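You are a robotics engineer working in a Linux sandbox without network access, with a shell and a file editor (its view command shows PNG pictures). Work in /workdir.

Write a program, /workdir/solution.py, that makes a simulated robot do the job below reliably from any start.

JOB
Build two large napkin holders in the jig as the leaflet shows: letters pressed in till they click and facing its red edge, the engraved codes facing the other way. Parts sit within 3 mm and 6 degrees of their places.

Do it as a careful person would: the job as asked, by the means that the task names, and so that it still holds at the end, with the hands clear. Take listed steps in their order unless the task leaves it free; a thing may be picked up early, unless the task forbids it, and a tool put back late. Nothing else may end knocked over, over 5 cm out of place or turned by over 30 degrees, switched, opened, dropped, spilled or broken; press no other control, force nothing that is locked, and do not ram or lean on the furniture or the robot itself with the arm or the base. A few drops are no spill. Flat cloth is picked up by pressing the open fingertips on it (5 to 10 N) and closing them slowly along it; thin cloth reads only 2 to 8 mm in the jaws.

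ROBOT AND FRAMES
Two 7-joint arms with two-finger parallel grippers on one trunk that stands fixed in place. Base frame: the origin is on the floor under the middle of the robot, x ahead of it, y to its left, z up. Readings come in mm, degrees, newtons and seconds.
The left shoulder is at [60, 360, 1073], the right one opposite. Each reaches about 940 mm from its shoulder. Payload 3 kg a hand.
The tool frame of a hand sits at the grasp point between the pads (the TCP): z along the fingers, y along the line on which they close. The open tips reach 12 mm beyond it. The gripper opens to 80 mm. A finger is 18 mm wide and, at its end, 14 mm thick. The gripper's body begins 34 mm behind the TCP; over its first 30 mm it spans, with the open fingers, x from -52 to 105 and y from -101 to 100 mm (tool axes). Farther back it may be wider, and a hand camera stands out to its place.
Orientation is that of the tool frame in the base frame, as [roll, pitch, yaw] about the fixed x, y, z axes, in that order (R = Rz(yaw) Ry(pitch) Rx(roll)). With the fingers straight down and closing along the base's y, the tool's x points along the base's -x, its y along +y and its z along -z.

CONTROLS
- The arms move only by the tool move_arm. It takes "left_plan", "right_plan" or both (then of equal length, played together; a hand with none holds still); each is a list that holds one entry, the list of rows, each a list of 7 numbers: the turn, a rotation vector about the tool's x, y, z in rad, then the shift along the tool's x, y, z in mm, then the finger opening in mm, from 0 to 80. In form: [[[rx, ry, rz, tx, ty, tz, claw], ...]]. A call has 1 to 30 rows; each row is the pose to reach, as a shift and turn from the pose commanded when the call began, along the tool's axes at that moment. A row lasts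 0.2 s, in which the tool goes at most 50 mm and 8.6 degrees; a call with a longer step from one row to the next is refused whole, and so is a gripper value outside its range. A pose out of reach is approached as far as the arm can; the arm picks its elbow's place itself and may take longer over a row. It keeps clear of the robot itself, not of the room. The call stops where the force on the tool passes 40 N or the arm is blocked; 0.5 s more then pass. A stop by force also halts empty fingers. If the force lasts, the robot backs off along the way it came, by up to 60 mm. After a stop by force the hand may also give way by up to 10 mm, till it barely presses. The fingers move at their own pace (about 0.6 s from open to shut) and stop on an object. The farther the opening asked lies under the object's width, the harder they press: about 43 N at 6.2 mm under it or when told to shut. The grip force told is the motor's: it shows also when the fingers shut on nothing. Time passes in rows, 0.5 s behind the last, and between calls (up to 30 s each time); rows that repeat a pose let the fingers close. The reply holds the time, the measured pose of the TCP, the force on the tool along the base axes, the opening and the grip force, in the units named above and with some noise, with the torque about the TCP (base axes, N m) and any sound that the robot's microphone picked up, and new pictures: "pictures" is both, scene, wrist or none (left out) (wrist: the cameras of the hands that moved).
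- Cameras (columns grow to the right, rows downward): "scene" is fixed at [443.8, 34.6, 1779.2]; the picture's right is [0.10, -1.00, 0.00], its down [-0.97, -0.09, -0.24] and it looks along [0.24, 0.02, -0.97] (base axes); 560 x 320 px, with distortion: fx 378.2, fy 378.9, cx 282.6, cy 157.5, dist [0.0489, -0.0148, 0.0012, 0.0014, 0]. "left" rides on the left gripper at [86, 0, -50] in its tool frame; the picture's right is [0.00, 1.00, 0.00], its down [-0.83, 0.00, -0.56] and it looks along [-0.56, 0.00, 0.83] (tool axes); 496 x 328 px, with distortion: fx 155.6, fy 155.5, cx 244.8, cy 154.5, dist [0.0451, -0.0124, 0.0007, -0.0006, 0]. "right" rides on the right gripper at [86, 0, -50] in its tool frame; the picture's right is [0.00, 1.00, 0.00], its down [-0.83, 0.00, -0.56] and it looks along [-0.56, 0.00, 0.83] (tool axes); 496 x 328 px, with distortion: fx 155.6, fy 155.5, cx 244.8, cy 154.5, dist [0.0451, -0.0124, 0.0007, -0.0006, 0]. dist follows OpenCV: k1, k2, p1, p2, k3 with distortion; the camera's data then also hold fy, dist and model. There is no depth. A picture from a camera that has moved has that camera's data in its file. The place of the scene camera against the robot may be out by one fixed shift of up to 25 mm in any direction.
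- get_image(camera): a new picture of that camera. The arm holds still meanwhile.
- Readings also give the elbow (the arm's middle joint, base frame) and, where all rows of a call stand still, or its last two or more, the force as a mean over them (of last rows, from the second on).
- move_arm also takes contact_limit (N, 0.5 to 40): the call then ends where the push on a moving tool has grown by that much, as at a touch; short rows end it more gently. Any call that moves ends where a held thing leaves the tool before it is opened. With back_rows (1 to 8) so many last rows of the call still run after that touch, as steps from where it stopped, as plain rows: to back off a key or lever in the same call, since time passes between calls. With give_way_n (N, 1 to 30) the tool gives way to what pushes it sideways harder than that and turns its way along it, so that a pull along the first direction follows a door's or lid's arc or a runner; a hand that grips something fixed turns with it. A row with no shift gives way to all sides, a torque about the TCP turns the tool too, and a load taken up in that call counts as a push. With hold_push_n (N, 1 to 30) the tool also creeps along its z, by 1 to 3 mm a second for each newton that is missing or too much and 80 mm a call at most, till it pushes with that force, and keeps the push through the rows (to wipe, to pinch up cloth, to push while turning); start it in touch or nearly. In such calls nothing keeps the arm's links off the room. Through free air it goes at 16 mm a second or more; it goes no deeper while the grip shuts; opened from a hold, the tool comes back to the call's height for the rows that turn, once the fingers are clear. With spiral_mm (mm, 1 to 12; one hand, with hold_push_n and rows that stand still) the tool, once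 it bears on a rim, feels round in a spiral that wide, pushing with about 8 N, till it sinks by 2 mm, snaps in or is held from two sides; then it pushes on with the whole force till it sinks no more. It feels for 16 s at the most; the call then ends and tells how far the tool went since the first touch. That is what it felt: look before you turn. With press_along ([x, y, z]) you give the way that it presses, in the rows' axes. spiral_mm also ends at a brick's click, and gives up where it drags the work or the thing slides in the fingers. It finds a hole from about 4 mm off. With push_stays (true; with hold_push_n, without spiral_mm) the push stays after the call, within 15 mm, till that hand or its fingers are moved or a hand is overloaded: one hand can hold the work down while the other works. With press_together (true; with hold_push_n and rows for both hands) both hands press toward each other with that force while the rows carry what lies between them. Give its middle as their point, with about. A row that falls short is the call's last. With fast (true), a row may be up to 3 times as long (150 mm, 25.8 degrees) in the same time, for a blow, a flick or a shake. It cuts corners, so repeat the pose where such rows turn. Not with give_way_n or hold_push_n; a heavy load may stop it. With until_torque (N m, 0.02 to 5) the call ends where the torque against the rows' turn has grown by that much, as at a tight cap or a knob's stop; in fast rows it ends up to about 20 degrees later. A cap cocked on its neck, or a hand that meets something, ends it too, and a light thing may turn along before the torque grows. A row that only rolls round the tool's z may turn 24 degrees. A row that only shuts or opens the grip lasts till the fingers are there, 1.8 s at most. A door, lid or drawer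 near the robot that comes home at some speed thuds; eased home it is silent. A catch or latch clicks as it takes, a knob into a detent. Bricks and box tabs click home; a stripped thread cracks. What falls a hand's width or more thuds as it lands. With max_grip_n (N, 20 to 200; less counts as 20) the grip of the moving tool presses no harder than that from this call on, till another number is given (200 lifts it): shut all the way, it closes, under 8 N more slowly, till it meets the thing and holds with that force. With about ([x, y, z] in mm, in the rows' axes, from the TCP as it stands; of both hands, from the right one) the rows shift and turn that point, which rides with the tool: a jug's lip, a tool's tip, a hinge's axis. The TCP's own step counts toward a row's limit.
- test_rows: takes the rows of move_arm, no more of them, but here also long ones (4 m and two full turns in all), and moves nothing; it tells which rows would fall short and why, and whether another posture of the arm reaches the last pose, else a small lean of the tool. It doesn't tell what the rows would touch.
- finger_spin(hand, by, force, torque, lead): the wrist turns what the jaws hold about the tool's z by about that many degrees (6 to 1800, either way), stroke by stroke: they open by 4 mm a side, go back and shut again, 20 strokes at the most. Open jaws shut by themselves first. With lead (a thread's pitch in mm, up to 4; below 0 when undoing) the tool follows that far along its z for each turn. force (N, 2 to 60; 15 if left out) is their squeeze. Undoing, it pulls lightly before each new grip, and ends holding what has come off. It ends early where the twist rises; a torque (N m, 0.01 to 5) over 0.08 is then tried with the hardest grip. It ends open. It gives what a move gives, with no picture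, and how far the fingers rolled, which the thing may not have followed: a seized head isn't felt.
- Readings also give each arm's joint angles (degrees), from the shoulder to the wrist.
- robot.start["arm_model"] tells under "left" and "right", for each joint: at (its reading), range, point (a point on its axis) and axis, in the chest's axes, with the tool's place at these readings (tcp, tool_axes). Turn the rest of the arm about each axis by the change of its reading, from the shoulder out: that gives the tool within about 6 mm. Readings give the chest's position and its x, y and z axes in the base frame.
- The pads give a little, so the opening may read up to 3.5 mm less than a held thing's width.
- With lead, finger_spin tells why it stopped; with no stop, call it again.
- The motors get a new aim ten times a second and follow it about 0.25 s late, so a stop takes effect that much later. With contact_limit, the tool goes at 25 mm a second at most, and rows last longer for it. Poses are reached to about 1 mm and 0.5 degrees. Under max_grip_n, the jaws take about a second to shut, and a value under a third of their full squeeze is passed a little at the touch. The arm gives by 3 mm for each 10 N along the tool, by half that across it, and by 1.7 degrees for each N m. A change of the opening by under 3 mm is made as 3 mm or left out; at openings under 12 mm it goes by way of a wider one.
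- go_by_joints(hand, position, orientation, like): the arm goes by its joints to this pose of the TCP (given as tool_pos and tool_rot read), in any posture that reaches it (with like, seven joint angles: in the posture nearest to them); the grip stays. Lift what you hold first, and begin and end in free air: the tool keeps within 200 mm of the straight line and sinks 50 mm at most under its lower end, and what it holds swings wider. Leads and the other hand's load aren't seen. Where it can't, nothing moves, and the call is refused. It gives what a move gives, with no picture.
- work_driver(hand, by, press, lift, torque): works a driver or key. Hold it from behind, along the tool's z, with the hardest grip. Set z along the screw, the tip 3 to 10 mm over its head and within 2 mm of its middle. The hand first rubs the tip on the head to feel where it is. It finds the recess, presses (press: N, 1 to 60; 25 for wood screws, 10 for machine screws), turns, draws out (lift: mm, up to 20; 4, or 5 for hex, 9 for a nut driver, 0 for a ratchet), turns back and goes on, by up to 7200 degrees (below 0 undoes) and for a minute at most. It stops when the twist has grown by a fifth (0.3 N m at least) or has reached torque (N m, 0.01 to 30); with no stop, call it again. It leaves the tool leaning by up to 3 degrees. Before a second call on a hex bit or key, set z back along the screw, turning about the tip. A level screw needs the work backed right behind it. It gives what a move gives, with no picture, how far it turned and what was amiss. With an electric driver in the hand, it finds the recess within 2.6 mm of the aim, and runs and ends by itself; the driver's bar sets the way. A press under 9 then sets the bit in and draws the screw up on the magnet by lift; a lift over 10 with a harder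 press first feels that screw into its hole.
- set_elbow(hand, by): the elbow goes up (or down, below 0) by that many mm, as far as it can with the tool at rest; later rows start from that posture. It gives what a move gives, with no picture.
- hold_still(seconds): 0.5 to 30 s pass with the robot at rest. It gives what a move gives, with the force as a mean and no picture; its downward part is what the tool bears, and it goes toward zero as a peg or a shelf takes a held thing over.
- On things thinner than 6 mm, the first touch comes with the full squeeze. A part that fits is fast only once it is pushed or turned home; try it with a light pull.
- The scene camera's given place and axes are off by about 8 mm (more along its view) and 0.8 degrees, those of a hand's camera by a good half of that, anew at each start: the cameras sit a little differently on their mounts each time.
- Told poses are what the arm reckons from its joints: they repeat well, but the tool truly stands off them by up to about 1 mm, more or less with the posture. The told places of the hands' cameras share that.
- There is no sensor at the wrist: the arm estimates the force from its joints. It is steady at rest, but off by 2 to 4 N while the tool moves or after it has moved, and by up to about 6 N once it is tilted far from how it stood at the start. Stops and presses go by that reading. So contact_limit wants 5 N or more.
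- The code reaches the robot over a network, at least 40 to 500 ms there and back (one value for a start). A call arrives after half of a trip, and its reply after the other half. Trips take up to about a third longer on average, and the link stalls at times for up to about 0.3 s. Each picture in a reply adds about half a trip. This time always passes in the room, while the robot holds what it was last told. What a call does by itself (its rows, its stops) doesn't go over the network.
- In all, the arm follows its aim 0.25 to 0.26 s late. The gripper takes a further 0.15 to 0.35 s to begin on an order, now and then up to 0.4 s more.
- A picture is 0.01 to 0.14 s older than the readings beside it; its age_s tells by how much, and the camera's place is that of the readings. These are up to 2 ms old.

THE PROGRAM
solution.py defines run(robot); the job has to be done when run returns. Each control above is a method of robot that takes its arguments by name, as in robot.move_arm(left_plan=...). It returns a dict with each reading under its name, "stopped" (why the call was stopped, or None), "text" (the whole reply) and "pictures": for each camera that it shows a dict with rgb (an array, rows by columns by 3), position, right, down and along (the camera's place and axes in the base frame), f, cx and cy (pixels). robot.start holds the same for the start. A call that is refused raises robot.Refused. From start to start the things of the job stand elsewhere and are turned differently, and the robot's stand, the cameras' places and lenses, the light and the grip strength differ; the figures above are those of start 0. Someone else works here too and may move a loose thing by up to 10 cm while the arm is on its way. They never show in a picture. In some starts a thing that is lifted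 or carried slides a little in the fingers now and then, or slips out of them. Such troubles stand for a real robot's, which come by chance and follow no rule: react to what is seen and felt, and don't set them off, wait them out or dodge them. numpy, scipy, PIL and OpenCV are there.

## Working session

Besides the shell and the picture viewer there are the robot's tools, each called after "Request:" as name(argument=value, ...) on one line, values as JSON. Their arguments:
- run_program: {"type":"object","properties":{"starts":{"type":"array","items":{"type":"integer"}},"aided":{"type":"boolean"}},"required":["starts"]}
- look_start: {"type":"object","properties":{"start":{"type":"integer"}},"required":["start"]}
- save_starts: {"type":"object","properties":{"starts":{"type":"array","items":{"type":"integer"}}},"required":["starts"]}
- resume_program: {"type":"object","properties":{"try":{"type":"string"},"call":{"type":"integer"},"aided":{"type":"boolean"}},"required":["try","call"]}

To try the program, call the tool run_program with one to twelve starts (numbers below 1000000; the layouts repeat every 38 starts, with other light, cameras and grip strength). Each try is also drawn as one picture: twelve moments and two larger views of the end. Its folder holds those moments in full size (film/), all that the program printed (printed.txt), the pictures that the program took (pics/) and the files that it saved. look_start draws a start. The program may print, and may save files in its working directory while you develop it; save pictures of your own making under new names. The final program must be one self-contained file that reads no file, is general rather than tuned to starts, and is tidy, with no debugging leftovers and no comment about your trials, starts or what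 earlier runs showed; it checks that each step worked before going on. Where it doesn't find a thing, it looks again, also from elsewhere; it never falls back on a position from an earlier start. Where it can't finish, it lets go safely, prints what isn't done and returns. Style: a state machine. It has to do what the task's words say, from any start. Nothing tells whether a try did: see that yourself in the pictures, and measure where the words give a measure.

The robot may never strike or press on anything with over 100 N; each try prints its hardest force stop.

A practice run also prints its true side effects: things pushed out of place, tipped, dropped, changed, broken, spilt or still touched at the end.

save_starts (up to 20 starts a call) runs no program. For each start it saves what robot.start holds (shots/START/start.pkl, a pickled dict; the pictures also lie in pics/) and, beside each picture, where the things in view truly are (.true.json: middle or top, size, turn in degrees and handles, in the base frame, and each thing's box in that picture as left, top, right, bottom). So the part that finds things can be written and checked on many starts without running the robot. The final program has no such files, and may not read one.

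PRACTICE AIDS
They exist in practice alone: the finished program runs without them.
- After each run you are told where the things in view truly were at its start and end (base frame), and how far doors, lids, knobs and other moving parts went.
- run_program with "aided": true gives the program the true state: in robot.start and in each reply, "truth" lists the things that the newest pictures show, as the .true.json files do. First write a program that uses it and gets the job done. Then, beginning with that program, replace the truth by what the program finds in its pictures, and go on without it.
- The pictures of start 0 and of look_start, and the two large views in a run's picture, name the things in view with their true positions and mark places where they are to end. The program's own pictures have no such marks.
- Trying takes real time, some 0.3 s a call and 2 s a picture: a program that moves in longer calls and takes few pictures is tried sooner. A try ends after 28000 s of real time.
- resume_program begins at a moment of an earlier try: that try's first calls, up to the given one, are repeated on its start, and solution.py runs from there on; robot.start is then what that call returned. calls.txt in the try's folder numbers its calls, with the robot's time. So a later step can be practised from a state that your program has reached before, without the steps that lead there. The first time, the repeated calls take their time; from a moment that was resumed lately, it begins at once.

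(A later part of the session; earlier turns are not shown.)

Request:
run_program(starts=[212,213,214,215,216,217,218,219,220,221,222,223])

```text
start 212: the program ran to its end; ended at 2076 s after 1085 calls; force stops 0; side effects: none; picture: runs/094_start212/film.png
truly, at the start (base frame, mm): large slotted foot middle [555.0, 370.0, 758.0], turned -90.0 degrees; large engraved plate middle [645.0, 370.0, 804.0], turned -90.0 degrees; large drilled plate middle [778.0, 370.0, 797.0], turned -90.0 degrees; large slotted foot middle [555.0, -260.0, 758.0], turned -90.0 degrees; large engraved plate middle [645.0, -260.0, 804.0], turned -90.0 degrees; large drilled plate middle [777.0, -260.0, 797.0], turned -90.0 degrees; large letter k middle [626.0, 196.0, 755.0], turned -90.0 degrees; large letter n middle [626.0, 124.0, 755.0], turned -90.0 degrees; large digit eight middle [558.0, 160.0, 755.0], turned -90.0 degrees; large digit five middle [558.0, 212.0, 755.0], turned -90.0 degrees; large digit eight middle [558.0, 108.0, 755.0], turned -90.0 degrees; large letter k middle [626.0, -86.0, 755.0], turned -90.0 degrees; large letter n middle [626.0, -14.0, 755.0], turned -90.0 degrees; large digit eight middle [558.0, 2.0, 755.0], turned -90.0 degrees; large digit five middle [558.0, -102.0, 755.0], turned -90.0 degrees; large digit eight middle [558.0, -50.0, 755.0], turned -90.0 degrees
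truly, at the end (base frame, mm): large slotted foot middle [755.0, 150.0, 753.0], turned -90.0 degrees; large engraved plate middle [777.0, 150.0, 806.0], turned 90.0 degrees; large drilled plate middle [733.0, -41.0, 805.0], turned -89.0 degrees; large slotted foot middle [755.0, -40.0, 753.0], turned -90.0 degrees; large engraved plate middle [777.0, -40.0, 806.0], turned 91.0 degrees; large drilled plate middle [732.0, 151.0, 805.0], turned -90.0 degrees; large letter k middle [729.0, 171.0, 830.0], turned -90.0 degrees; large letter n middle [729.0, 131.0, 830.0], turned -90.0 degrees; large digit eight middle [729.0, 174.0, 785.0], turned -90.0 degrees; large digit five middle [729.0, 151.0, 785.0], turned -90.0 degrees; large digit eight middle [729.0, 129.0, 785.0], turned -90.0 degrees; large letter k middle [729.0, -20.0, 830.0], turned -89.0 degrees; large letter n middle [729.0, -60.0, 830.0], turned -89.0 degrees; large digit eight middle [730.0, -63.0, 785.0], turned -89.0 degrees; large digit five middle [729.0, -40.0, 785.0], turned -89.0 degrees; large digit eight middle [729.0, -18.0, 785.0], turned -89.0 degrees
Both napkin holders are built.

start 213: the program ran to its end; ended at 1872 s after 1081 calls; force stops 0; side effects: none; picture: runs/094_start213/film.png
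truly, at the start (base frame, mm): large slotted foot middle [505.0, 270.0, 758.0], turned -90.0 degrees; large engraved plate middle [595.0, 270.0, 804.0], turned -90.0 degrees; large drilled plate middle [728.0, 270.0, 797.0], turned -90.0 degrees; large slotted foot middle [505.0, -360.0, 758.0], turned -90.0 degrees; large engraved plate middle [595.0, -360.0, 804.0], turned -90.0 degrees; large drilled plate middle [727.0, -360.0, 797.0], turned -90.0 degrees; large letter k middle [576.0, 96.0, 755.0], turned -90.0 degrees; large letter n middle [576.0, 24.0, 755.0], turned -90.0 degrees; large digit eight middle [508.0, 60.0, 755.0], turned -90.0 degrees; large digit five middle [508.0, 112.0, 755.0], turned -90.0 degrees; large digit eight middle [508.0, 8.0, 755.0], turned -90.0 degrees; large letter k middle [576.0, -186.0, 755.0], turned -90.0 degrees; large letter n middle [576.0, -114.0, 755.0], turned -90.0 degrees; large digit eight middle [508.0, -98.0, 755.0], turned -90.0 degrees; large digit five middle [508.0, -202.0, 755.0], turned -90.0 degrees; large digit eight middle [508.0, -150.0, 755.0], turned -90.0 degrees
truly, at the end (base frame, mm): large slotted foot middle [705.0, 50.0, 753.0], turned -90.0 degrees; large engraved plate middle [727.0, 50.0, 806.0], turned 90.0 degrees; large drilled plate middle [683.0, -141.0, 805.0], turned -89.0 degrees; large slotted foot middle [705.0, -140.0, 753.0], turned -90.0 degrees; large engraved plate middle [727.0, -140.0, 806.0], turned 91.0 degrees; large drilled plate middle [683.0, 51.0, 805.0], turned -91.0 degrees; large letter k middle [680.0, 71.0, 830.0], turned -91.0 degrees; large letter n middle [679.0, 32.0, 830.0], turned -91.0 degrees; large digit eight middle [680.0, 74.0, 785.0],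 turned -91.0 degrees; large digit five middle [679.0, 51.0, 785.0], turned -91.0 degrees; large digit eight middle [679.0, 29.0, 785.0], turned -91.0 degrees; large letter k middle [679.0, -120.0, 830.0], turned -89.0 degrees; large letter n middle [680.0, -160.0, 830.0], turned -89.0 degrees; large digit eight middle [680.0, -163.0, 785.0], turned -89.0 degrees; large digit five middle [679.0, -140.0, 785.0], turned -89.0 degrees; large digit eight middle [679.0, -118.0, 785.0], turned -89.0 degrees
Both napkin holders are built.

start 214: the program ran to its end; ended at 2632 s after 1510 calls; force stops 0; side effects: none; picture: runs/094_start214/film.png
truly, at the start (base frame, mm): large slotted foot middle [605.0, 320.0, 758.0], turned -90.0 degrees; large engraved plate middle [695.0, 320.0, 804.0], turned -90.0 degrees; large drilled plate middle [828.0, 320.0, 797.0], turned -90.0 degrees; large slotted foot middle [605.0, -310.0, 758.0], turned -90.0 degrees; large engraved plate middle [695.0, -310.0, 804.0], turned -90.0 degrees; large drilled plate middle [827.0, -310.0, 797.0], turned -90.0 degrees; large letter k middle [676.0, 146.0, 755.0], turned -90.0 degrees; large letter n middle [676.0, 74.0, 755.0], turned -90.0 degrees; large digit eight middle [608.0, 110.0, 755.0], turned -90.0 degrees; large digit five middle [608.0, 162.0, 755.0], turned -90.0 degrees; large digit eight middle [608.0, 58.0, 755.0], turned -90.0 degrees; large letter k middle [676.0, -136.0, 755.0], turned -90.0 degrees; large letter n middle [676.0, -64.0, 755.0], turned -90.0 degrees; large digit eight middle [608.0, -48.0, 755.0], turned -90.0 degrees; large digit five middle [608.0, -152.0, 755.0], turned -90.0 degrees; large digit eight middle [608.0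, -100.0, 755.0], turned -90.0 degrees
truly, at the end (base frame, mm): large slotted foot middle [805.0, 99.0, 753.0], turned -90.0 degrees; large engraved plate middle [827.0, 99.0, 806.0], turned 90.0 degrees; large drilled plate middle [783.0, -91.0, 805.0], turned -89.0 degrees; large slotted foot middle [805.0, -90.0, 753.0], turned -90.0 degrees; large engraved plate middle [827.0, -90.0, 806.0], turned 90.0 degrees; large drilled plate middle [783.0, 100.0, 805.0], turned -91.0 degrees; large letter k middle [780.0, 120.0, 830.0], turned -91.0 degrees; large letter n middle [779.0, 81.0, 830.0], turned -91.0 degrees; large letter k middle [779.0, -70.0, 830.0], turned -89.0 degrees; large letter n middle [780.0, -110.0, 830.0], turned -89.0 degrees
Both napkin holders are built.

start 215: the program ran to its end; ended at 4006 s after 2297 calls; force stops 0; side effects: none; picture: runs/094_start215/film.png
truly, at the start (base frame, mm): large slotted foot middle [655.0, 270.0, 758.0], turned -90.0 degrees; large engraved plate middle [745.0, 270.0, 804.0], turned -90.0 degrees; large drilled plate middle [878.0, 270.0, 797.0], turned -90.0 degrees; large slotted foot middle [655.0, -360.0, 758.0], turned -90.0 degrees; large engraved plate middle [745.0, -360.0, 804.0], turned -90.0 degrees; large drilled plate middle [877.0, -360.0, 797.0], turned -90.0 degrees; large letter k middle [726.0, 96.0, 755.0], turned -90.0 degrees; large letter n middle [726.0, 24.0, 755.0], turned -90.0 degrees; large digit eight middle [658.0, 60.0, 755.0], turned -90.0 degrees; large digit five middle [658.0, 112.0, 755.0], turned -90.0 degrees; large digit eight middle [658.0, 8.0, 755.0], turned -90.0 degrees; large letter k middle [726.0, -186.0, 755.0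], turned -90.0 degrees; large letter n middle [726.0, -114.0, 755.0], turned -90.0 degrees; large digit eight middle [658.0, -98.0, 755.0], turned -90.0 degrees; large digit five middle [658.0, -202.0, 755.0], turned -90.0 degrees; large digit eight middle [658.0, -150.0, 755.0], turned -90.0 degrees
truly, at the end (base frame, mm): large slotted foot middle [855.0, 50.0, 753.0], turned -90.0 degrees; large engraved plate middle [877.0, 50.0, 806.0], turned 90.0 degrees; large drilled plate middle [833.0, -141.0, 805.0], turned -90.0 degrees; large slotted foot middle [855.0, -140.0, 753.0], turned -90.0 degrees; large engraved plate middle [877.0, -140.0, 806.0], turned 90.0 degrees; large drilled plate middle [831.0, 50.0, 806.0], turned -90.0 degrees; large letter k middle [827.0, 71.0, 830.0], turned -90.0 degrees; large letter n middle [827.0, 31.0, 830.0], turned -90.0 degrees; large letter k middle [829.0, -120.0, 830.0], turned -90.0 degrees; large letter n middle [829.0, -160.0, 830.0], turned -90.0 degrees
Both napkin holders are built.

start 216: the program ran to its end; ended at 2293 s after 1110 calls; force stops 0; side effects: none; picture: runs/094_start216/film.png
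truly, at the start (base frame, mm): large slotted foot middle [605.0, 220.0, 758.0], turned -90.0 degrees; large engraved plate middle [695.0, 220.0, 804.0], turned -90.0 degrees; large drilled plate middle [828.0, 220.0, 797.0], turned -90.0 degrees; large slotted foot middle [605.0, -410.0, 758.0], turned -90.0 degrees; large engraved plate middle [695.0, -410.0, 804.0], turned -90.0 degrees; large drilled plate middle [827.0, -410.0, 797.0], turned -90.0 degrees; large letter k middle [676.0, 46.0, 755.0], turned -90.0 degrees; large letter n middle [676.0, -26.0, 755.0], turned -90.0 degrees; large digit eight middle [608.0, 10.0, 755.0], turned -90.0 degrees; large digit five middle [608.0, 62.0, 755.0], turned -90.0 degrees; large digit eight middle [608.0, -42.0, 755.0], turned -90.0 degrees; large letter k middle [676.0, -236.0, 755.0], turned -90.0 degrees; large letter n middle [676.0, -164.0, 755.0], turned -90.0 degrees; large digit eight middle [608.0, -148.0, 755.0], turned -90.0 degrees; large digit five middle [608.0, -252.0, 755.0], turned -90.0 degrees; large digit eight middle [608.0, -200.0, 755.0], turned -90.0 degrees
truly, at the end (base frame, mm): large slotted foot middle [805.0, 0.0, 753.0], turned -90.0 degrees; large engraved plate middle [827.0, 0.0, 806.0], turned 89.0 degrees; large drilled plate middle [783.0, -190.0, 805.0], turned -89.0 degrees; large slotted foot middle [805.0, -190.0, 753.0], turned -90.0 degrees; large engraved plate middle [827.0, -189.0, 806.0], turned 90.0 degrees; large drilled plate middle [783.0, 1.0, 805.0], turned -91.0 degrees; large letter k middle [780.0, 21.0, 830.0], turned -91.0 degrees; large letter n middle [779.0, -18.0, 830.0], turned -91.0 degrees; large digit eight middle [779.0, -21.0, 785.0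], turned -91.0 degrees; large letter k middle [779.0, -170.0, 830.0], turned -89.0 degrees; large letter n middle [780.0, -209.0, 830.0], turned -89.0 degrees; large digit eight middle [780.0, -212.0, 785.0], turned -89.0 degrees
Both napkin holders are built.

start 217: the program ran to its end; ended at 2230 s after 1080 calls; force stops 0; side effects: none; picture: runs/094_start217/film.png
truly, at the start (base frame, mm): large slotted foot middle [555.0, 320.0, 758.0], turned -90.0 degrees; large engraved plate middle [645.0, 320.0, 804.0], turned -90.0 degrees; large drilled plate middle [778.0, 320.0, 797.0], turned -90.0 degrees; large slotted foot middle [555.0, -310.0, 758.0], turned -90.0 degrees; large engraved plate middle [645.0, -310.0, 804.0], turned -90.0 degrees; large drilled plate middle [777.0, -310.0, 797.0], turned -90.0 degrees; large letter k middle [626.0, 146.0, 755.0], turned -90.0 degrees; large letter n middle [626.0, 74.0, 755.0], turned -90.0 degrees; large digit eight middle [558.0, 110.0, 755.0], turned -90.0 degrees; large digit five middle [558.0, 162.0, 755.0], turned -90.0 degrees; large digit eight middle [558.0, 58.0, 755.0], turned -90.0 degrees; large letter k middle [626.0, -136.0, 755.0], turned -90.0 degrees; large letter n middle [626.0, -64.0, 755.0], turned -90.0 degrees; large digit eight middle [558.0, -48.0, 755.0], turned -90.0 degrees; large digit five middle [558.0, -152.0, 755.0], turned -90.0 degrees; large digit eight middle [558.0, -100.0, 755.0], turned -90.0 degrees
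truly, at the end (base frame, mm): large slotted foot middle [755.0, 100.0, 753.0], turned -90.0 degrees; large engraved plate middle [777.0, 99.0, 806.0], turned 89.0 degrees; large drilled plate middle [733.0, -91.0, 805.0], turned -90.0 degrees; large slotted foot middle [755.0, -90.0, 753.0], turned -90.0 degrees; large engraved plate middle [777.0, -91.0, 806.0], turned 90.0 degrees; large drilled plate middle [733.0, 100.0, 805.0], turned -91.0 degrees; large letter k middle [730.0, 121.0, 830.0], turned -91.0 degrees; large letter n middle [729.0, 81.0, 830.0], turned -91.0 degrees; large digit eight middle [730.0, 123.0, 785.0], turned -91.0 degrees; large digit five middle [729.0, 101.0, 785.0], turned -91.0 degrees; large digit eight middle [729.0, 78.0, 785.0], turned -91.0 degrees; large letter k middle [729.0, -70.0, 830.0], turned -90.0 degrees; large letter n middle [729.0, -110.0, 830.0], turned -90.0 degrees; large digit eight middle [729.0, -113.0, 785.0], turned -90.0 degrees; large digit five middle [729.0, -90.0, 785.0], turned -90.0 degrees; large digit eight middle [729.0, -68.0, 785.0], turned -90.0 degrees
Both napkin holders are built.

start 218: the program ran to its end; ended at 2481 s after 1248 calls; force stops 0; side effects: none; picture: runs/094_start218/film.png
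truly, at the start (base frame, mm): large slotted foot middle [605.0, 420.0, 758.0], turned -90.0 degrees; large engraved plate middle [695.0, 420.0, 804.0], turned -90.0 degrees; large drilled plate middle [828.0, 420.0, 797.0], turned -90.0 degrees; large slotted foot middle [605.0, -210.0, 758.0], turned -90.0 degrees; large engraved plate middle [695.0, -210.0, 804.0], turned -90.0 degrees; large drilled plate middle [828.0, -210.0, 797.0], turned -90.0 degrees; large letter k middle [676.0, 246.0, 755.0], turned -90.0 degrees; large letter n middle [676.0, 174.0, 755.0], turned -90.0 degrees; large digit eight middle [608.0, 210.0, 755.0], turned -90.0 degrees; large digit five middle [608.0, 262.0, 755.0], turned -90.0 degrees; large digit eight middle [608.0, 158.0, 755.0], turned -90.0 degrees; large letter k middle [676.0, -36.0, 755.0], turned -90.0 degrees; large letter n middle [676.0, 36.0, 755.0], turned -90.0 degrees; large digit eight middle [608.0, 52.0, 755.0], turned -90.0 degrees; large digit five middle [608.0, -52.0, 755.0], turned -90.0 degrees; large digit eight middle [608.0, 0.0, 755.0], turned -90.0 degrees
truly, at the end (base frame, mm): large slotted foot middle [806.0, 203.0, 757.0], turned -90.0 degrees; large engraved plate middle [828.0, 201.0, 808.0], turned 90.0 degrees; large drilled plate middle [783.0, 10.0, 805.0], turned -89.0 degrees; large slotted foot middle [805.0, 10.0, 753.0], turned -90.0 degrees; large engraved plate middle [827.0, 11.0, 806.0], turned 90.0 degrees; large drilled plate middle [783.0, 201.0, 808.0], turned -90.0 degrees; large letter k middle [780.0, 221.0, 834.0], turned -90.0 degrees; large letter n middle [780.0, 181.0, 832.0], turned -90.0 degrees; large digit eight middle [780.0, 225.0, 789.0], turned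 -90.0 degrees; large digit five middle [780.0, 203.0, 788.0], turned -90.0 degrees; large digit eight middle [780.0, 180.0, 787.0], turned -90.0 degrees; large letter k middle [779.0, 31.0, 830.0], turned -89.0 degrees; large letter n middle [780.0, -9.0, 830.0], turned -89.0 degrees; large digit eight middle [780.0, -12.0, 785.0], turned -89.0 degrees; large digit five middle [779.0, 11.0, 785.0], turned -89.0 degrees; large digit eight middle [779.0, 33.0, 785.0], turned -89.0 degrees
Both napkin holders are built.

start 219: the program ran to its end; ended at 2474 s after 1389 calls; force stops 0; side effects: none; picture: runs/094_start219/film.png
truly, at the start (base frame, mm): large slotted foot middle [605.0, 420.0, 758.0], turned -90.0 degrees; large engraved plate middle [695.0, 420.0, 804.0], turned -90.0 degrees; large drilled plate middle [828.0, 420.0, 797.0], turned -90.0 degrees; large slotted foot middle [605.0, -210.0, 758.0], turned -90.0 degrees; large engraved plate middle [695.0, -210.0, 804.0], turned -90.0 degrees; large drilled plate middle [827.0, -210.0, 797.0], turned -90.0 degrees; large letter k middle [676.0, 246.0, 755.0], turned -90.0 degrees; large letter n middle [676.0, 174.0, 755.0], turned -90.0 degrees; large digit eight middle [608.0, 210.0, 755.0], turned -90.0 degrees; large digit five middle [608.0, 262.0, 755.0], turned -90.0 degrees; large digit eight middle [608.0, 158.0, 755.0], turned -90.0 degrees; large letter k middle [676.0, -36.0, 755.0], turned -90.0 degrees; large letter n middle [676.0, 36.0, 755.0], turned -90.0 degrees; large digit eight middle [608.0, 52.0, 755.0], turned -90.0 degrees; large digit five middle [608.0, -52.0, 755.0], turned -90.0 degrees; large digit eight middle [608.0, 0.0, 755.0],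 turned -90.0 degrees
truly, at the end (base frame, mm): large slotted foot middle [805.0, 200.0, 753.0], turned -90.0 degrees; large engraved plate middle [828.0, 200.0, 806.0], turned 90.0 degrees; large drilled plate middle [783.0, 10.0, 805.0], turned -89.0 degrees; large slotted foot middle [805.0, 10.0, 753.0], turned -90.0 degrees; large engraved plate middle [827.0, 10.0, 806.0], turned 90.0 degrees; large drilled plate middle [783.0, 201.0, 805.0], turned -90.0 degrees; large letter k middle [780.0, 221.0, 830.0], turned -90.0 degrees; large letter n middle [780.0, 181.0, 830.0], turned -90.0 degrees; large digit eight middle [780.0, 224.0, 785.0], turned -90.0 degrees; large digit five middle [780.0, 201.0, 785.0], turned -90.0 degrees; large digit eight middle [780.0, 179.0, 785.0], turned -90.0 degrees; large letter k middle [779.0, 30.0, 830.0], turned -89.0 degrees; large letter n middle [780.0, -10.0, 830.0], turned -89.0 degrees; large digit eight middle [780.0, -12.0, 785.0], turned -89.0 degrees; large digit five middle [779.0, 10.0, 785.0], turned -89.0 degrees; large digit eight middle [779.0, 33.0, 785.0], turned -89.0 degrees
Both napkin holders are built.

start 220: the program ran to its end; ended at 2219 s after 1301 calls; force stops 0; side effects: none; picture: runs/094_start220/film.png
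truly, at the start (base frame, mm): large slotted foot middle [655.0, 320.0, 758.0], turned -90.0 degrees; large engraved plate middle [745.0, 320.0, 804.0], turned -90.0 degrees; large drilled plate middle [878.0, 320.0, 797.0], turned -90.0 degrees; large slotted foot middle [655.0, -310.0, 758.0], turned -90.0 degrees; large engraved plate middle [745.0, -310.0, 804.0], turned -90.0 degrees; large drilled plate middle [877.0, -310.0, 797.0], turned -90.0 degrees; large letter k middle [726.0, 146.0, 755.0], turned -90.0 degrees; large letter n middle [726.0, 74.0, 755.0], turned -90.0 degrees; large digit eight middle [658.0, 110.0, 755.0], turned -90.0 degrees; large digit five middle [658.0, 162.0, 755.0], turned -90.0 degrees; large digit eight middle [658.0, 58.0, 755.0], turned -90.0 degrees; large letter k middle [726.0, -136.0, 755.0], turned -90.0 degrees; large letter n middle [726.0, -64.0, 755.0], turned -90.0 degrees; large digit eight middle [658.0, -48.0, 755.0], turned -90.0 degrees; large digit five middle [658.0, -152.0, 755.0], turned -90.0 degrees; large digit eight middle [658.0, -100.0, 755.0], turned -90.0 degrees
truly, at the end (base frame, mm): large slotted foot middle [855.0, 100.0, 753.0], turned -90.0 degrees; large engraved plate middle [877.0, 99.0, 806.0], turned 90.0 degrees; large drilled plate middle [833.0, -90.0, 805.0], turned -90.0 degrees; large slotted foot middle [855.0, -90.0, 753.0], turned -90.0 degrees; large engraved plate middle [877.0, -90.0, 806.0], turned 90.0 degrees; large drilled plate middle [833.0, 100.0, 805.0], turned -90.0 degrees; large letter k middle [829.0, 121.0, 830.0], turned -90.0 degrees; large letter n middle [829.0, 81.0, 830.0], turned -90.0 degrees; large letter k middle [829.0, -69.0, 830.0],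 turned -90.0 degrees; large letter n middle [829.0, -109.0, 830.0], turned -90.0 degrees
Both napkin holders are built.

start 221: the program ran to its end; ended at 1997 s after 1131 calls; force stops 0; side effects: none; picture: runs/094_start221/film.png
truly, at the start (base frame, mm): large slotted foot middle [555.0, 370.0, 758.0], turned -90.0 degrees; large engraved plate middle [645.0, 370.0, 804.0], turned -90.0 degrees; large drilled plate middle [778.0, 370.0, 797.0], turned -90.0 degrees; large slotted foot middle [555.0, -260.0, 758.0], turned -90.0 degrees; large engraved plate middle [645.0, -260.0, 804.0], turned -90.0 degrees; large drilled plate middle [778.0, -260.0, 797.0], turned -90.0 degrees; large letter k middle [626.0, 196.0, 755.0], turned -90.0 degrees; large letter n middle [626.0, 124.0, 755.0], turned -90.0 degrees; large digit eight middle [558.0, 160.0, 755.0], turned -90.0 degrees; large digit five middle [558.0, 212.0, 755.0], turned -90.0 degrees; large digit eight middle [558.0, 108.0, 755.0], turned -90.0 degrees; large letter k middle [626.0, -86.0, 755.0], turned -90.0 degrees; large letter n middle [626.0, -14.0, 755.0], turned -90.0 degrees; large digit eight middle [558.0, 2.0, 755.0], turned -90.0 degrees; large digit five middle [558.0, -102.0, 755.0], turned -90.0 degrees; large digit eight middle [558.0, -50.0, 755.0], turned -90.0 degrees
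truly, at the end (base frame, mm): large slotted foot middle [755.0, 150.0, 753.0], turned -90.0 degrees; large engraved plate middle [777.0, 150.0, 806.0], turned 89.0 degrees; large drilled plate middle [733.0, -40.0, 805.0], turned -89.0 degrees; large slotted foot middle [755.0, -40.0, 753.0], turned -90.0 degrees; large engraved plate middle [777.0, -40.0, 806.0], turned 90.0 degrees; large drilled plate middle [733.0, 151.0, 805.0], turned -91.0 degrees; large letter k middle [729.0, 172.0, 830.0], turned -91.0 degrees; large letter n middle [729.0, 132.0, 830.0], turned -91.0 degrees; large digit eight middle [730.0, 174.0, 785.0], turned -91.0 degrees; large digit five middle [729.0, 152.0, 785.0], turned -91.0 degrees; large digit eight middle [729.0, 129.0, 785.0], turned -91.0 degrees; large letter k middle [729.0, -20.0, 830.0], turned -89.0 degrees; large letter n middle [730.0, -60.0, 830.0], turned -89.0 degrees; large digit eight middle [730.0, -62.0, 785.0], turned -89.0 degrees; large digit five middle [729.0, -40.0, 785.0], turned -89.0 degrees; large digit eight middle [729.0, -17.0, 785.0], turned -89.0 degrees
Both napkin holders are built.

start 222: the program ran to its end; ended at 4637 s after 2392 calls; force stops 0; side effects: none; picture: runs/094_start222/film.png
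truly, at the start (base frame, mm): large slotted foot middle [555.0, 220.0, 758.0], turned -90.0 degrees; large engraved plate middle [645.0, 220.0, 804.0], turned -90.0 degrees; large drilled plate middle [778.0, 220.0, 797.0], turned -90.0 degrees; large slotted foot middle [555.0, -410.0, 758.0], turned -90.0 degrees; large engraved plate middle [645.0, -410.0, 804.0], turned -90.0 degrees; large drilled plate middle [777.0, -410.0, 797.0], turned -90.0 degrees; large letter k middle [626.0, 46.0, 755.0], turned -90.0 degrees; large letter n middle [626.0, -26.0, 755.0], turned -90.0 degrees; large digit eight middle [558.0, 10.0, 755.0], turned -90.0 degrees; large digit five middle [558.0, 62.0, 755.0], turned -90.0 degrees; large digit eight middle [558.0, -42.0, 755.0], turned -90.0 degrees; large letter k middle [626.0, -236.0, 755.0], turned -90.0 degrees; large letter n middle [626.0, -164.0, 755.0], turned -90.0 degrees; large digit eight middle [558.0, -148.0, 755.0], turned -90.0 degrees; large digit five middle [558.0, -252.0, 755.0], turned -90.0 degrees; large digit eight middle [558.0, -200.0, 755.0], turned -90.0 degrees
truly, at the end (base frame, mm): large slotted foot middle [755.0, 0.0, 753.0], turned -90.0 degrees; large drilled plate middle [733.0, -191.0, 805.0], turned -89.0 degrees; large slotted foot middle [755.0, -191.0, 753.0], turned -90.0 degrees; large engraved plate middle [645.0, -410.0, 804.0], turned -90.0 degrees; large drilled plate middle [733.0, 1.0, 805.0], turned -91.0 degrees; large letter k middle [730.0, 21.0, 830.0], turned -91.0 degrees; large letter n middle [729.0, -18.0, 830.0], turned -91.0 degrees; large digit eight middle [730.0, 24.0, 785.0], turned -91.0 degrees; large digit five middle [729.0, 2.0, 785.0],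 turned -91.0 degrees; large digit eight middle [729.0, -21.0, 785.0], turned -91.0 degrees; large letter k middle [626.0, -236.0, 755.0], turned -90.0 degrees; large letter n middle [614.0, -173.0, 755.0], turned -90.0 degrees; large digit five middle [716.0, -180.0, 754.0], turned -28.0 degrees; large digit eight middle [729.0, -168.0, 785.0], turned -89.0 degrees; napkin holder leaflet middle [997.0, -65.0, 873.0], turned -76.0 degrees
stopped

start 223: the program ran to its end; ended at 2286 s after 1342 calls; force stops 0; side effects: none; picture: runs/094_start223/film.png
truly, at the start (base frame, mm): large slotted foot middle [505.0, 320.0, 758.0], turned -90.0 degrees; large engraved plate middle [595.0, 320.0, 804.0], turned -90.0 degrees; large drilled plate middle [728.0, 320.0, 797.0], turned -90.0 degrees; large slotted foot middle [505.0, -310.0, 758.0], turned -90.0 degrees; large engraved plate middle [595.0, -310.0, 804.0], turned -90.0 degrees; large drilled plate middle [727.0, -310.0, 797.0], turned -90.0 degrees; large letter k middle [576.0, 146.0, 755.0], turned -90.0 degrees; large letter n middle [576.0, 74.0, 755.0], turned -90.0 degrees; large digit eight middle [508.0, 110.0, 755.0], turned -90.0 degrees; large digit five middle [508.0, 162.0, 755.0], turned -90.0 degrees; large digit eight middle [508.0, 58.0, 755.0], turned -90.0 degrees; large letter k middle [576.0, -136.0, 755.0], turned -90.0 degrees; large letter n middle [576.0, -64.0, 755.0], turned -90.0 degrees; large digit eight middle [508.0, -48.0, 755.0], turned -90.0 degrees; large digit five middle [508.0, -152.0, 755.0], turned -90.0 degrees; large digit eight middle [508.0, -100.0, 755.0], turned -90.0 degrees
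truly, at the end (base frame, mm): large slotted foot middle [705.0, 100.0, 753.0], turned -90.0 degrees; large engraved plate middle [727.0, 100.0, 806.0], turned 90.0 degrees; large drilled plate middle [683.0, -90.0, 805.0], turned -89.0 degrees; large slotted foot middle [705.0, -90.0, 753.0], turned -90.0 degrees; large engraved plate middle [727.0, -90.0, 806.0], turned 90.0 degrees; large drilled plate middle [683.0, 101.0, 805.0], turned -90.0 degrees; large letter k middle [680.0, 121.0, 830.0], turned -90.0 degrees; large letter n middle [679.0, 81.0, 830.0], turned -90.0 degrees; large digit eight middle [680.0, 124.0, 785.0], turned -90.0 degrees; large digit five middle [679.0, 101.0, 785.0], turned -90.0 degrees; large digit eight middle [679.0, 79.0, 785.0], turned -90.0 degrees; large letter k middle [679.0, -70.0, 830.0], turned -89.0 degrees; large letter n middle [680.0, -109.0, 830.0], turned -89.0 degrees; large digit eight middle [680.0, -112.0, 785.0], turned -89.0 degrees; large digit five middle [679.0, -90.0, 785.0], turned -89.0 degrees; large digit eight middle [679.0, -67.0, 785.0], turned -89.0 degrees
Both napkin holders are built.
```

```bash
cd /workdir && for s in 218 222 215; do echo "## $s"; cat runs/094_start$s/printed.txt | head -30; done; echo; grep -v "joints\|drag" runs/094_start218/notes.txt | cut -c1-190 | head -90
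```

```text
## 218
Both napkin holders are built.
## 222
stopped
## 215
Both napkin holders are built.

[0,-1] == SURVEY 0
[10,0] jig 0.95 0.99
[38,11] touch 0.19 [-2.5  0.3  6. ]
[40,11] mount [-0.77 -0.18 -0.28 -0.51  3.17  2.83] 0.11 22
[48,13] pocket [805.29 200.62 752.33  -0.12   0.08 -90.33] 1.00 [-0.12  0.08  0.05 -0.86 -0.58 -0.23]
[80,24] touch 0.77 [-2.5 -2.7  5.5]
[82,24] mount [ 0.14 -0.33 -0.15 -0.39 -0.9  -9.05] 0.10 22
[90,26] pocket [805.18  10.21 753.85  -0.23   0.21 -89.9 ] 0.97 [-0.24  0.21  0.47 -0.98 -0.36  0.44]
[90,26] == SEARCH:left_N 170
[111,29] examine left N [-7.59 12.5   0.75  0.17  0.31  0.08] 1.04 3
[111,29] == RESTOCK:left_N 200
[116,29] move left 38.60 2.09 2.11 [ 0. -0. -0.] [ 0.  0. -0.] [ -61. -141.   12.    0.    0.   -0.] False
[123,29] above [-0.1  -0.    0.05 -0.04  0.06 -0.06]
[124,29] beside [0.16 0.14 0.06] [ 0.4 -2.2 -1.6]
[125,29] seize left N 37.40 38.60
[128,30] in hand [-0.1   0.08 -0.38 -0.49  0.34  0.42] 0.80
[130,30] laid 1.17 [ 0.3 -1.  -0.5]
[132,30] == SEARCH:left_N+ 255
[156,33] examine left N [ 1.   -0.25  0.82  0.22  0.09  0.2 ] 1.04 3
[156,33] == SEARCH:right_N 290
[177,36] examine right N [-8.9  12.63 -0.89  0.13  0.05 -0.3 ] 1.03 3
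[177,36] == RESTOCK:right_N 322
[182,36] move right 52.40 0.03 0.03 [-0. -0. 90.] [-0. -0. 90.] [  77. -141.   12.    0.    0.    0.] False
[189,36] above [ 0.2  -0.1   0.09 -0.1   0.17 -0.19]
[190,36] beside [ 0.03  0.1  -0.61] [0.8 0.4 0.1]
[191,36] seize right N 51.50 52.40
[194,37] in hand [ 0.25 -0.3   0.94 -0.12 -0.23  0.34] 0.63
[198,37] laid -0.09 [-0.2 -1.6 -0.9]
[200,37] == SEARCH:right_N+ 383
[224,40] examine right N [ 0.17  0.88 -0.8   0.1  -0.    0.57] 1.00 3
[224,40] == FIND:left_foot 421
[229,41] find left foot [ 1.23 -0.17  0.49 -0.    0.09  0.21] 1.00 0
[229,41] == TAKE:left_foot 434
[236,42] find left foot [-0.11 -0.2   0.1  -0.06 -0.07 -0.2 ] 1.00 0
[240,42] seize left foot 57.30 58.00
[241,42] == INSTALL:left_foot 456
[242,43] held [ 0.5  -0.63  0.85  1.63  0.12 -0.83] 0.82
[245,44] held [-0.01 -0.03 -0.04 -0.02  0.02 -0.05] 0.75
[247,44] down 1.00 0.00 0.00 1.31 [-3.2 -1.6  4.7]
[253,45] find left foot [ 0.7   0.55  1.87 -0.29  0.29  0.15] 1.00 0
[253,45] == FIND:right_foot 482
[260,46] find right foot [-0.27  0.08 -0.78 -0.11 -0.01  0.01] 0.96 0
[260,46] == TAKE:right_foot 496
[267,47] find right foot [ 0.19  0.3  -0.21  0.   -0.05  0.15] 0.95 0
[271,47] seize right foot 57.10 58.00
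[272,47] == INSTALL:right_foot 518
[273,48] held [-0.04 -0.47  1.1   0.11 -0.07 -0.04] 0.84
[276,49] held [-0.06 -0.   -0.02 -0.01  0.04 -0.01] 0.83
[278,49] down 4.50 0.00 0.00 1.33 [-1.8 -2.   4.1]
[284,50] find right foot [-0.27 -0.17  0.26  0.4   0.08  0.09] 1.00 0
[284,50] == FIND:left_drilled_plate 543
[288,51] find left drilled plate [-0.15 -0.55 -0.62  0.01  0.2  -0.08] 0.93 10
[288,51] == TAKE:left_drilled_plate 549
[297,51] seize left drilled plate 26.40 27.00
[298,51] == INSTALL:left_drilled_plate 570
[299,52] held [-0.6   1.83  0.25 -0.11  0.    0.53] 0.59 7
[307,53] held [-0.06 -0.1  -0.26  0.34  0.26 -0.18] 0.54 7
[310,53] seize left drilled plate 5.30 5.50
[313,54] held [ 0.37 -1.14  1.08  1.51  0.27  0.29] 0.57 8
[318,56] plate [-0.05  1.69 -0.3  -0.24 -0.07  0.45] 0.56 10 foot [-0.4  -0.1   0.02  0.58 -0.22  0.37] 0.97
[322,56] insert 0.00 0.00 [ 0.32  0.24 -0.23 -0.25  0.01  0.16] [-1.2 -0.9  5.2]
[334,57] stands left drilled plate -2.89 -1.58 0.03 0.86
[334,57] == FIND:right_drilled_plate 638
[337,58] find right drilled plate [-0.3  -1.12  0.93 -0.11 -0.04  0.13] 0.95 10
[337,58] == TAKE:right_drilled_plate 642
[346,58] seize right drilled plate 26.40 27.00
[347,58] == INSTALL:right_drilled_plate 663
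[348,59] held [ 0.68  0.95 -0.1  -0.15  0.07 -0.61] 0.53 7
[356,60] held [-0.05  0.1   0.08  0.34 -0.05 -0.04] 0.44 6
[359,60] seize right drilled plate 5.30 5.50
[362,61] held [-0.29 -0.29  0.36  0.53  0.99 -0.41] 0.49 8
[367,63] plate [-0.34 -0.77 -0.34 -0.14 -0.12  0.26] 0.55 9 foot [-0.15  0.47 -0.03 -0.17  0.37 -0.01] 0.97
[373,63] insert 0.00 0.00 [-0.32 -0.22 -0.15  0.08  0.06 -0.33] [-0.4 -2.9  1.7]
[385,64] stands right drilled plate -0.86 1.60 0.03 0.92
[385,64] == FIND:left_first_8 738
[399,66] find left first 8 [ 0.89  1.04  0.99  0.2  -0.09  1.02] 0.74 0
[399,66] == TAKE:left_first_8 768
[401,66] touch 0.16 [-2.5 -0.6  7.1]
[406,66] grip [ 0.1  -0.    0.19  0.09 -0.31  0.09]
[407,66] seize left first 8 17.80 19.25
[408,66] == INSTALL:left_first_8 790
[415,67] plate [ 0.46 -0.04 -0.09  1.19  1.24 -1.14] 10 0.86
[420,68] plate [ 0.53 -0.08 -0.26  0.91  1.89  0.14] 9 0.85
[422,69] plate [ 1.01 -0.15 -0.28  0.87  1.85  0.58] 9 0.87
[425,70] in hand [ 0.  -0.2  0.  -0.2] 0.86 17.80
[425,70] plate [-0.05  0.01 -0.3   0.65  2.05 -0.23] 9 0.70
[426,70] before 0 0.20 []
[429,71] plate [ 0.08 -0.32 -0.26  0.76  1.82 -0.16] 6 0.74
[429,71] hang 6.00 force 3.80 kin 7.19 depth 7.30
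[431,72] plate [-0.08 -0.26 -0.25  0.68  1.85 -0.4 ] 6 0.67
```

```bash
cd /workdir && cat src/4_kit.py
```

```text
# ---------------------------------------------------------------- a kit and its parts

UPRIGHT = turn('x', 90)         # a plate that stands with its face toward the red edge
TABLE, TABLE_EDGE = -8.0, -280.0                # its w and v in the jig's frame
TRAY_TOP = 12.3                 # the faces of the characters on their rails, in the jig's frame
CALIBRATION_VIEWS = [(105, 200, 0, 20), (150, 110, 0, 20), (55, 110, 0, 20), (105, 120, 0, -5), (105, 130, 0, 45),
                     (105, 120, 45, 10), (105, 120, 90, 0, -15), (105, 120, 90, 0, 15), (105, 120, 135, 0),
                     (135, 110, 180, -10), (75, 110, 180, -10)]
AROUND = np.array(sorted(product(range(-2, 3), repeat=2), key=lambda p: p[0] ** 2 + 1.1 * p[1] ** 2))


class Status(Enum):
    WAITING = auto()            # at its home
    ASTRAY = auto()             # elsewhere, at its pose
    LOST = auto()               # not seen since it was at its pose
    HELD = auto()
    FITTED = auto()
    LEFT = auto()               # given up


def find_jig(arm):
    """The jig's pose, from its red edge."""
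    for x, outward, tilt in ((560, 60, 25), (480, 0, 15), (620, 160, 35), (560, -60, 25)):
        arm.travel(shift(x, outward * arm.sign, 1000) @ AHEAD @ arm.hand(0, tilt))
        view = arm.look()
        score, pose = view.search(RED_EDGE, shift(730, 0, 748) @ AHEAD, 200, range(-12, 13, 3), 0.5)[0]
        fit = Fit(RED_EDGE, [view], pose, FLAT)
        note('jig', score, fit.share)
        if score > 0.5:
            return fit.pose @ shift(0, 46.4)
    raise Failed('the jig was not found')


class Kit:
    """The pocket and the parts on one side, with the arm on that side and the other as its helper."""

    def __init__(self, arm, helper, jig):
        self.arm, self.helper, self.jig = arm, helper, jig
        self.out = -arm.sign
        self.pocket = self.other = self.foot = self.front = self.rear = None
        self.characters = []

    def place(self, outward, v, w):
        return self.jig @ shift(self.out * outward, v, w)

    def calibrate(self):
        """Finds how the arm's camera sits, from views of the two letters and a touch on one of them."""
        arm = self.arm
        trays = {glyph.shape: glyph.tray for glyph in GLYPHS if not glyph.digit}

        def centre_jig(poses):
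            self.jig = shift(*np.mean([(pose - self.place(*trays[shape], TRAY_TOP))[:3, 3] for shape, pose in poses], 0)) @ self.jig

        sightings = []
        for outward, distance, *angles in CALIBRATION_VIEWS:
            arm.travel(arm.over(self.place(outward, -129.5, TRAY_TOP), distance, *angles), 0 if sightings else TRAVEL_HEIGHT)
            view = arm.look()
            matches = {shape: view.search(shape, self.place(*tray, TRAY_TOP), 25 if sightings else 45)[0][1] for shape, tray in trays.items()}
            fits = {shape: Fit(shape, [view], pose, (0.7, 0.7, 10, 10, 10, 5)) for shape, pose in matches.items()}
            seen = [shape for shape in trays if fits[shape].share > 0.6]
            if seen and not sightings:
                centre_jig((shape, matches[shape]) for shape in seen)
            sightings += [(shape, view, fits[shape]) for shape in seen]
        if len(sightings) < 6:
            raise Failed(f'the {arm.side} camera did not see the letters')
        _, poses, _ = calibrate(sightings)
        letter, v = (poses[LETTER_N], 0) if LETTER_N in poses else (poses[LETTER_K], -6)
        arm.grip(0)
        arm.travel(raised(letter, 20) @ arm.pinch(0, v, 0, 3), 0)
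        height = arm.touch(letter, v, 3)[2, 3]
        arm.grip(80)
        arm.mount, poses, scatter = calibrate(sightings, height)
        note('mount', to_vector(arm.mount), scatter, len(sightings))
        if scatter > 0.5:
            raise Failed(f'the views of the {arm.side} camera do not agree')
        centre_jig(poses.items())
        bare = apply(self.jig, [[(self.out * 210, v, TABLE) for v in range(-250, -60, 5)]])
        arm.white = np.median(np.vstack([view.sample(view.rgb, bare)[view.sees(view.project(bare))] for _, view, _ in sightings]), 0)

    def measure_pocket(self):
        arm, self.pocket = self.arm, self.place(POCKET_U, 0, 0)
        views = []
        for distance, *angles in ((150, 0, 30), (130, 90, 10, -10)):
            arm.travel(arm.over(self.pocket @ shift(0, -10), distance, *angles), 860)
            views.append(arm.look())
        top = raised(self.pocket, FENCE_HEIGHT)
        guesses = [top] + [pose for reach in (6, 25) for _, pose in views[0].search(FENCES, top, reach, (-2, 0, 2))[:1]]
        fit = max((Fit(FENCES, views, guess, LYING[:5] + (3,)) for guess in guesses), key=lambda fit: fit.share)
        note('pocket', desc(fit.pose), fit.share, to_vector(inv(top) @ fit.pose))
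        if fit.share < 0.65:
            raise Failed(f'the {arm.side} pocket was not found')
        self.pocket = raised(levelled(fit.pose), -FENCE_HEIGHT)
        self.jig = self.pocket @ shift(-self.out * POCKET_U)

    def list_parts(self, other):
        self.other = other
        self.foot = Foot(self)
        self.front = DrilledPlate(self)
        self.rear = EngravedPlate(self)
        self.characters = [Character(self, glyph) for glyph in GLYPHS]

    def watch(self, height=37.0, tilt=60.0, lean=15.0):
        """The helper's view from the front, of a place that high over the foot."""
        helper = self.helper
        pose = helper.over(self.foot.pose @ shift(-self.out * 20, -25, height), 200, 0, tilt, lean)
        if not helper.turned_up:
            helper.turn_up()
            helper.travel(shift(-50) @ pose)
        helper.move(pose)
        return helper.look()

    def overhead(self):
        """The arm's view from right above the foot, between the plates."""
        arm = self.arm
        self.helper.park()
        arm.travel(arm.over(levelled(self.foot.pose) @ shift(0, -17), 235, 0, 15), 920)
        return arm.look()


class Part:
    """A part of a kit. It waits at `home`, and `pose` is where it was last seen or left.

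    It is built in by `find`, `take` and `install`, once the part that it `needs` is fitted.
    The pads turn it by up to `give` degrees as they shut on it."""
    grip_force, tries_per_grip, give = 200, 3, 3

    def __init__(self, kit, name, shape, home, needs=None):
        self.kit, self.arm, self.helper, self.out = kit, kit.arm, kit.helper, kit.out
        self.name, self.shape, self.needs = f'{kit.arm.side} {name}', shape, needs
        self.body = np.vstack([shape.points, shape.points - (0, 0, shape.thickness)])
        self.home = self.pose = home
        self.status, self.failures, self.moves = Status.WAITING, 0, 0
        self.sought, self.misses = [], []           # points looked at and grasps tried in vain

    @property
    def due(self):
        """Whether it is the part's turn."""
        return not self.needs or self.needs.status is Status.FITTED

    @property
    def at_home(self):
        return (np.abs(to_vector(inv(self.home) @ self.pose)) < (4, 4, 8, 5, 5, 2.5)).all()

    @property
    def face_down(self):
        return self.home[2, 2] < -0.5

    @property
    def upside(self):
        """From the face's frame to that of the side which lies up at its home, and back."""
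        return self.shape.flip if self.face_down else np.eye(4)

    def accept(self, fit, share):
        """Takes the fit for the part's pose at home, if it is good enough."""
        note('find', self.name, desc(inv(self.pose) @ fit.pose), fit.share, fit.holes)
        if fit.share < share:
            self.status = Status.LOST
            raise Failed('it is not where it was expected')
        self.pose = fit.pose

    def sight(self, arm, distance, height=TRAVEL_HEIGHT, spread=LYING, **angles):
        """Looks at the part where it lies flat, and fits its shape."""
        upper = levelled(self.pose @ self.upside)
        arm.travel(arm.over(upper, distance, **angles), height)
        view = arm.look()
        return Fit(self.shape, [view], view.search(self.shape, upper, 25, range(-10, 11, 5))[0][1] @ self.upside, spread)

    def back_off(self):
        """Takes the hands out of tight places, after a step has failed."""
        for arm in (self.arm, self.helper):
            if arm.load:
                arm.move(raised(arm.aim, 20))
            elif arm.aim[2, 3] < TRAVEL_HEIGHT + 50:
                arm.move(arm.aim @ shift(0, 0, -25))

    # ------------------------------------------------------------ once it has gone astray

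    def recheck(self):
        """Looks for the part in those of its places that a search cannot make out."""

    def signs(self, pose, views):
        """How much the views speak for the part's back being where the pose has it."""
        return 0.0

    def classify(self):
        """Notes whether the part, as it was found, needs no moving."""
        self.home = min(self.homes(), key=lambda home: gap(home, self.pose)[1])
        self.status = Status.WAITING if self.at_home else Status.ASTRAY

    def homes(self):
        """The poses in which the part can wait."""
        return [self.home]

    def site(self, u, v, angle=None):
        """The frame of a grip, which closes along its x: at that angle to u, or else on the faces."""
        return shift(u, v, -self.shape.thickness / 2) @ (turn('y', 90) if angle is None else turn('z', angle))

    def entries(self, grasp):
        """Poses from which the part can be installed with that grasp, with a cost for each."""
        return []

    def remaining(self, poses):
        """A cost of what is left to do once the part is let go in these orientations."""
        costs = [np.where(poses[:, 2, 2] < -0.94, 85.0, np.inf)]
        for home in self.homes():
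            slant = np.degrees(np.arccos(np.clip(poses[:, :3, 2] @ home[:3, 2], -1, 1)))
            falls_back = slant < 82 - np.degrees(np.arctan(self.shape.thickness / 2 / self.shape.half.min()))
            askew = 6 - 2 * (poses[:, :3, :3] * home[:3, :3]).sum((1, 2))
            costs.append(np.where(falls_back, 30 + (slant / 25) ** 2 + askew, np.inf))
        return np.min(costs, 0)


class Foot(Part):
    def __init__(self, kit):
        super().__init__(kit, 'foot', FOOT, kit.place(315, -200.5, 14.6))

    @property
    def seat(self):
        return raised(self.kit.pocket, FOOT_THICKNESS)

    def tipped(self, tilt):
        """The foot in its pocket, with its far edge raised."""
        return self.kit.pocket @ shift(0, -FOOT_WIDTH / 2) @ turn('x', tilt) @ shift(0, FOOT_WIDTH / 2, FOOT_THICKNESS)

    def find(self):
        self.helper.park()
        self.accept(self.sight(self.arm, 170, yaw=180, tilt=0), 0.45)

    def take(self):
        """Pushes the foot a little away from the rack behind it, and grips it across its width."""
        arm = self.arm
        arm.grip(0)
        start, end = (by_corner(levelled(self.pose) @ shift(0, v, -6) @ arm.hand(180, 10), 1) for v in (34, 22))
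        arm.travel(start, 0)
        arm.move(end, step=3)
        arm.move(raised(start, 25))
        arm.grip(80)
        self.pose = self.pose @ shift(0, -8)
        self.accept(self.sight(arm, 170, 0, yaw=180, tilt=0), 0.45)
        gripped = levelled(self.pose) @ shift(0, -7)
        arm.travel(by_corner(gripped @ shift(self.out * 10, 0, -6) @ arm.hand(90, 3, 20), 1))
        arm.seize(self, gripped, FOOT_WIDTH)
        arm.move(shift(-15, 0, 30) @ arm.aim)

    def measure_hold(self):
        arm = self.arm
        fit = Fit(FOOT, [arm.look()], arm.pose @ arm.held, FREE, 10)
        note('held', desc(inv(arm.pose @ arm.held) @ fit.pose), fit.share)
        arm.held = inv(arm.pose) @ fit.pose

    def install(self):
        """Lays the foot between the fences. Where the reach asks for a tilt, it is slid against the near ones."""
        arm, pocket = self.arm, self.kit.pocket

        def pose_at(tilt, u=0.0, v=0.0, w=0.0):
            return pocket @ shift(u, v, w) @ inv(pocket) @ self.tipped(tilt) @ inv(arm.held)

        self.measure_hold()
        tilt = arm.least_tilt(lambda t: pose_at(t, 0, 2), 1)
        behind = 2.5 if tilt > 7 else 0.0
        if gap(arm.aim, pose_at(tilt))[0] > 80:
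            arm.move(*[placed(arm.aim, self.kit.place(70, v, 45)[:3, 3]) for v in (-200, -65)])
        arm.travel(pose_at(tilt, 0, behind, 25), 0)
        self.measure_hold()
        for u, v in 1.2 * AROUND[:9] + (0, behind):
            arm.settle(pose_at(tilt, u, v, 9), 0.5)
            height = (arm.lean(pose_at(tilt, u, v, -2)) - pose_at(tilt))[2, 3]
            note('down', tilt, u, v, height, arm.force)
            if height < (4.4 if behind else 2.5):
                break
        else:
            raise Failed('it did not go between the fences')
        arm.lean(pose_at(tilt, u, v, height))
        if behind:
            arm.lean(pose_at(tilt, u, -2, height), 1)
            arm.lean(placed(arm.aim, arm.pose[:3, 3]))
        arm.release(FOOT_WIDTH + 6, Status.LOST)
        arm.move(raised(arm.aim, 30))
        arm.grip(80)
        self.pose = self.seat
        self.accept(self.sight(arm, 140, 0, FREE, tilt=25), 0.45)
        if not self.seated(self.pose):
            raise Failed('it does not lie flat in its pocket')
        self.status = Status.FITTED

    def measure_seat(self):
        """Looks again where the foot lies, past the plate that stands in its front slots."""
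        fit = Fit(FOOT, [self.kit.overhead()], self.pose, LYING, 4, lambda points, _: points[:, 1] > -12)
        note('foot', to_vector(inv(self.pose) @ fit.pose), to_vector(inv(self.seat) @ fit.pose), fit.share)
        if fit.share > 0.5 and self.seated(fit.pose):
            self.pose = fit.pose

    def seated(self, pose):
        error = to_vector(inv(self.seat) @ pose)
        return np.abs(error[:3]).max() < 2.5 and np.abs(error[3:]).max() < 3

    def classify(self):
        super().classify()
        if self.seated(self.pose):
            self.status = Status.FITTED

    def sites(self):
        """Where the part can be gripped: the grip's frame, the width there and a cost."""
        return ([(self.site(u, 0, 90), FOOT_WIDTH, abs(u) / 10) for u in (0, -20, 20, -45, 45)]
                + [(self.site(0, v), FOOT_THICKNESS, 5) for v in (-20, 20)])

    def entries(self, grasp):
        return [(self.tipped(tilt), tilt / 4) for tilt in (1, 8, 15, 22) if grasp.arm is self.arm]
```

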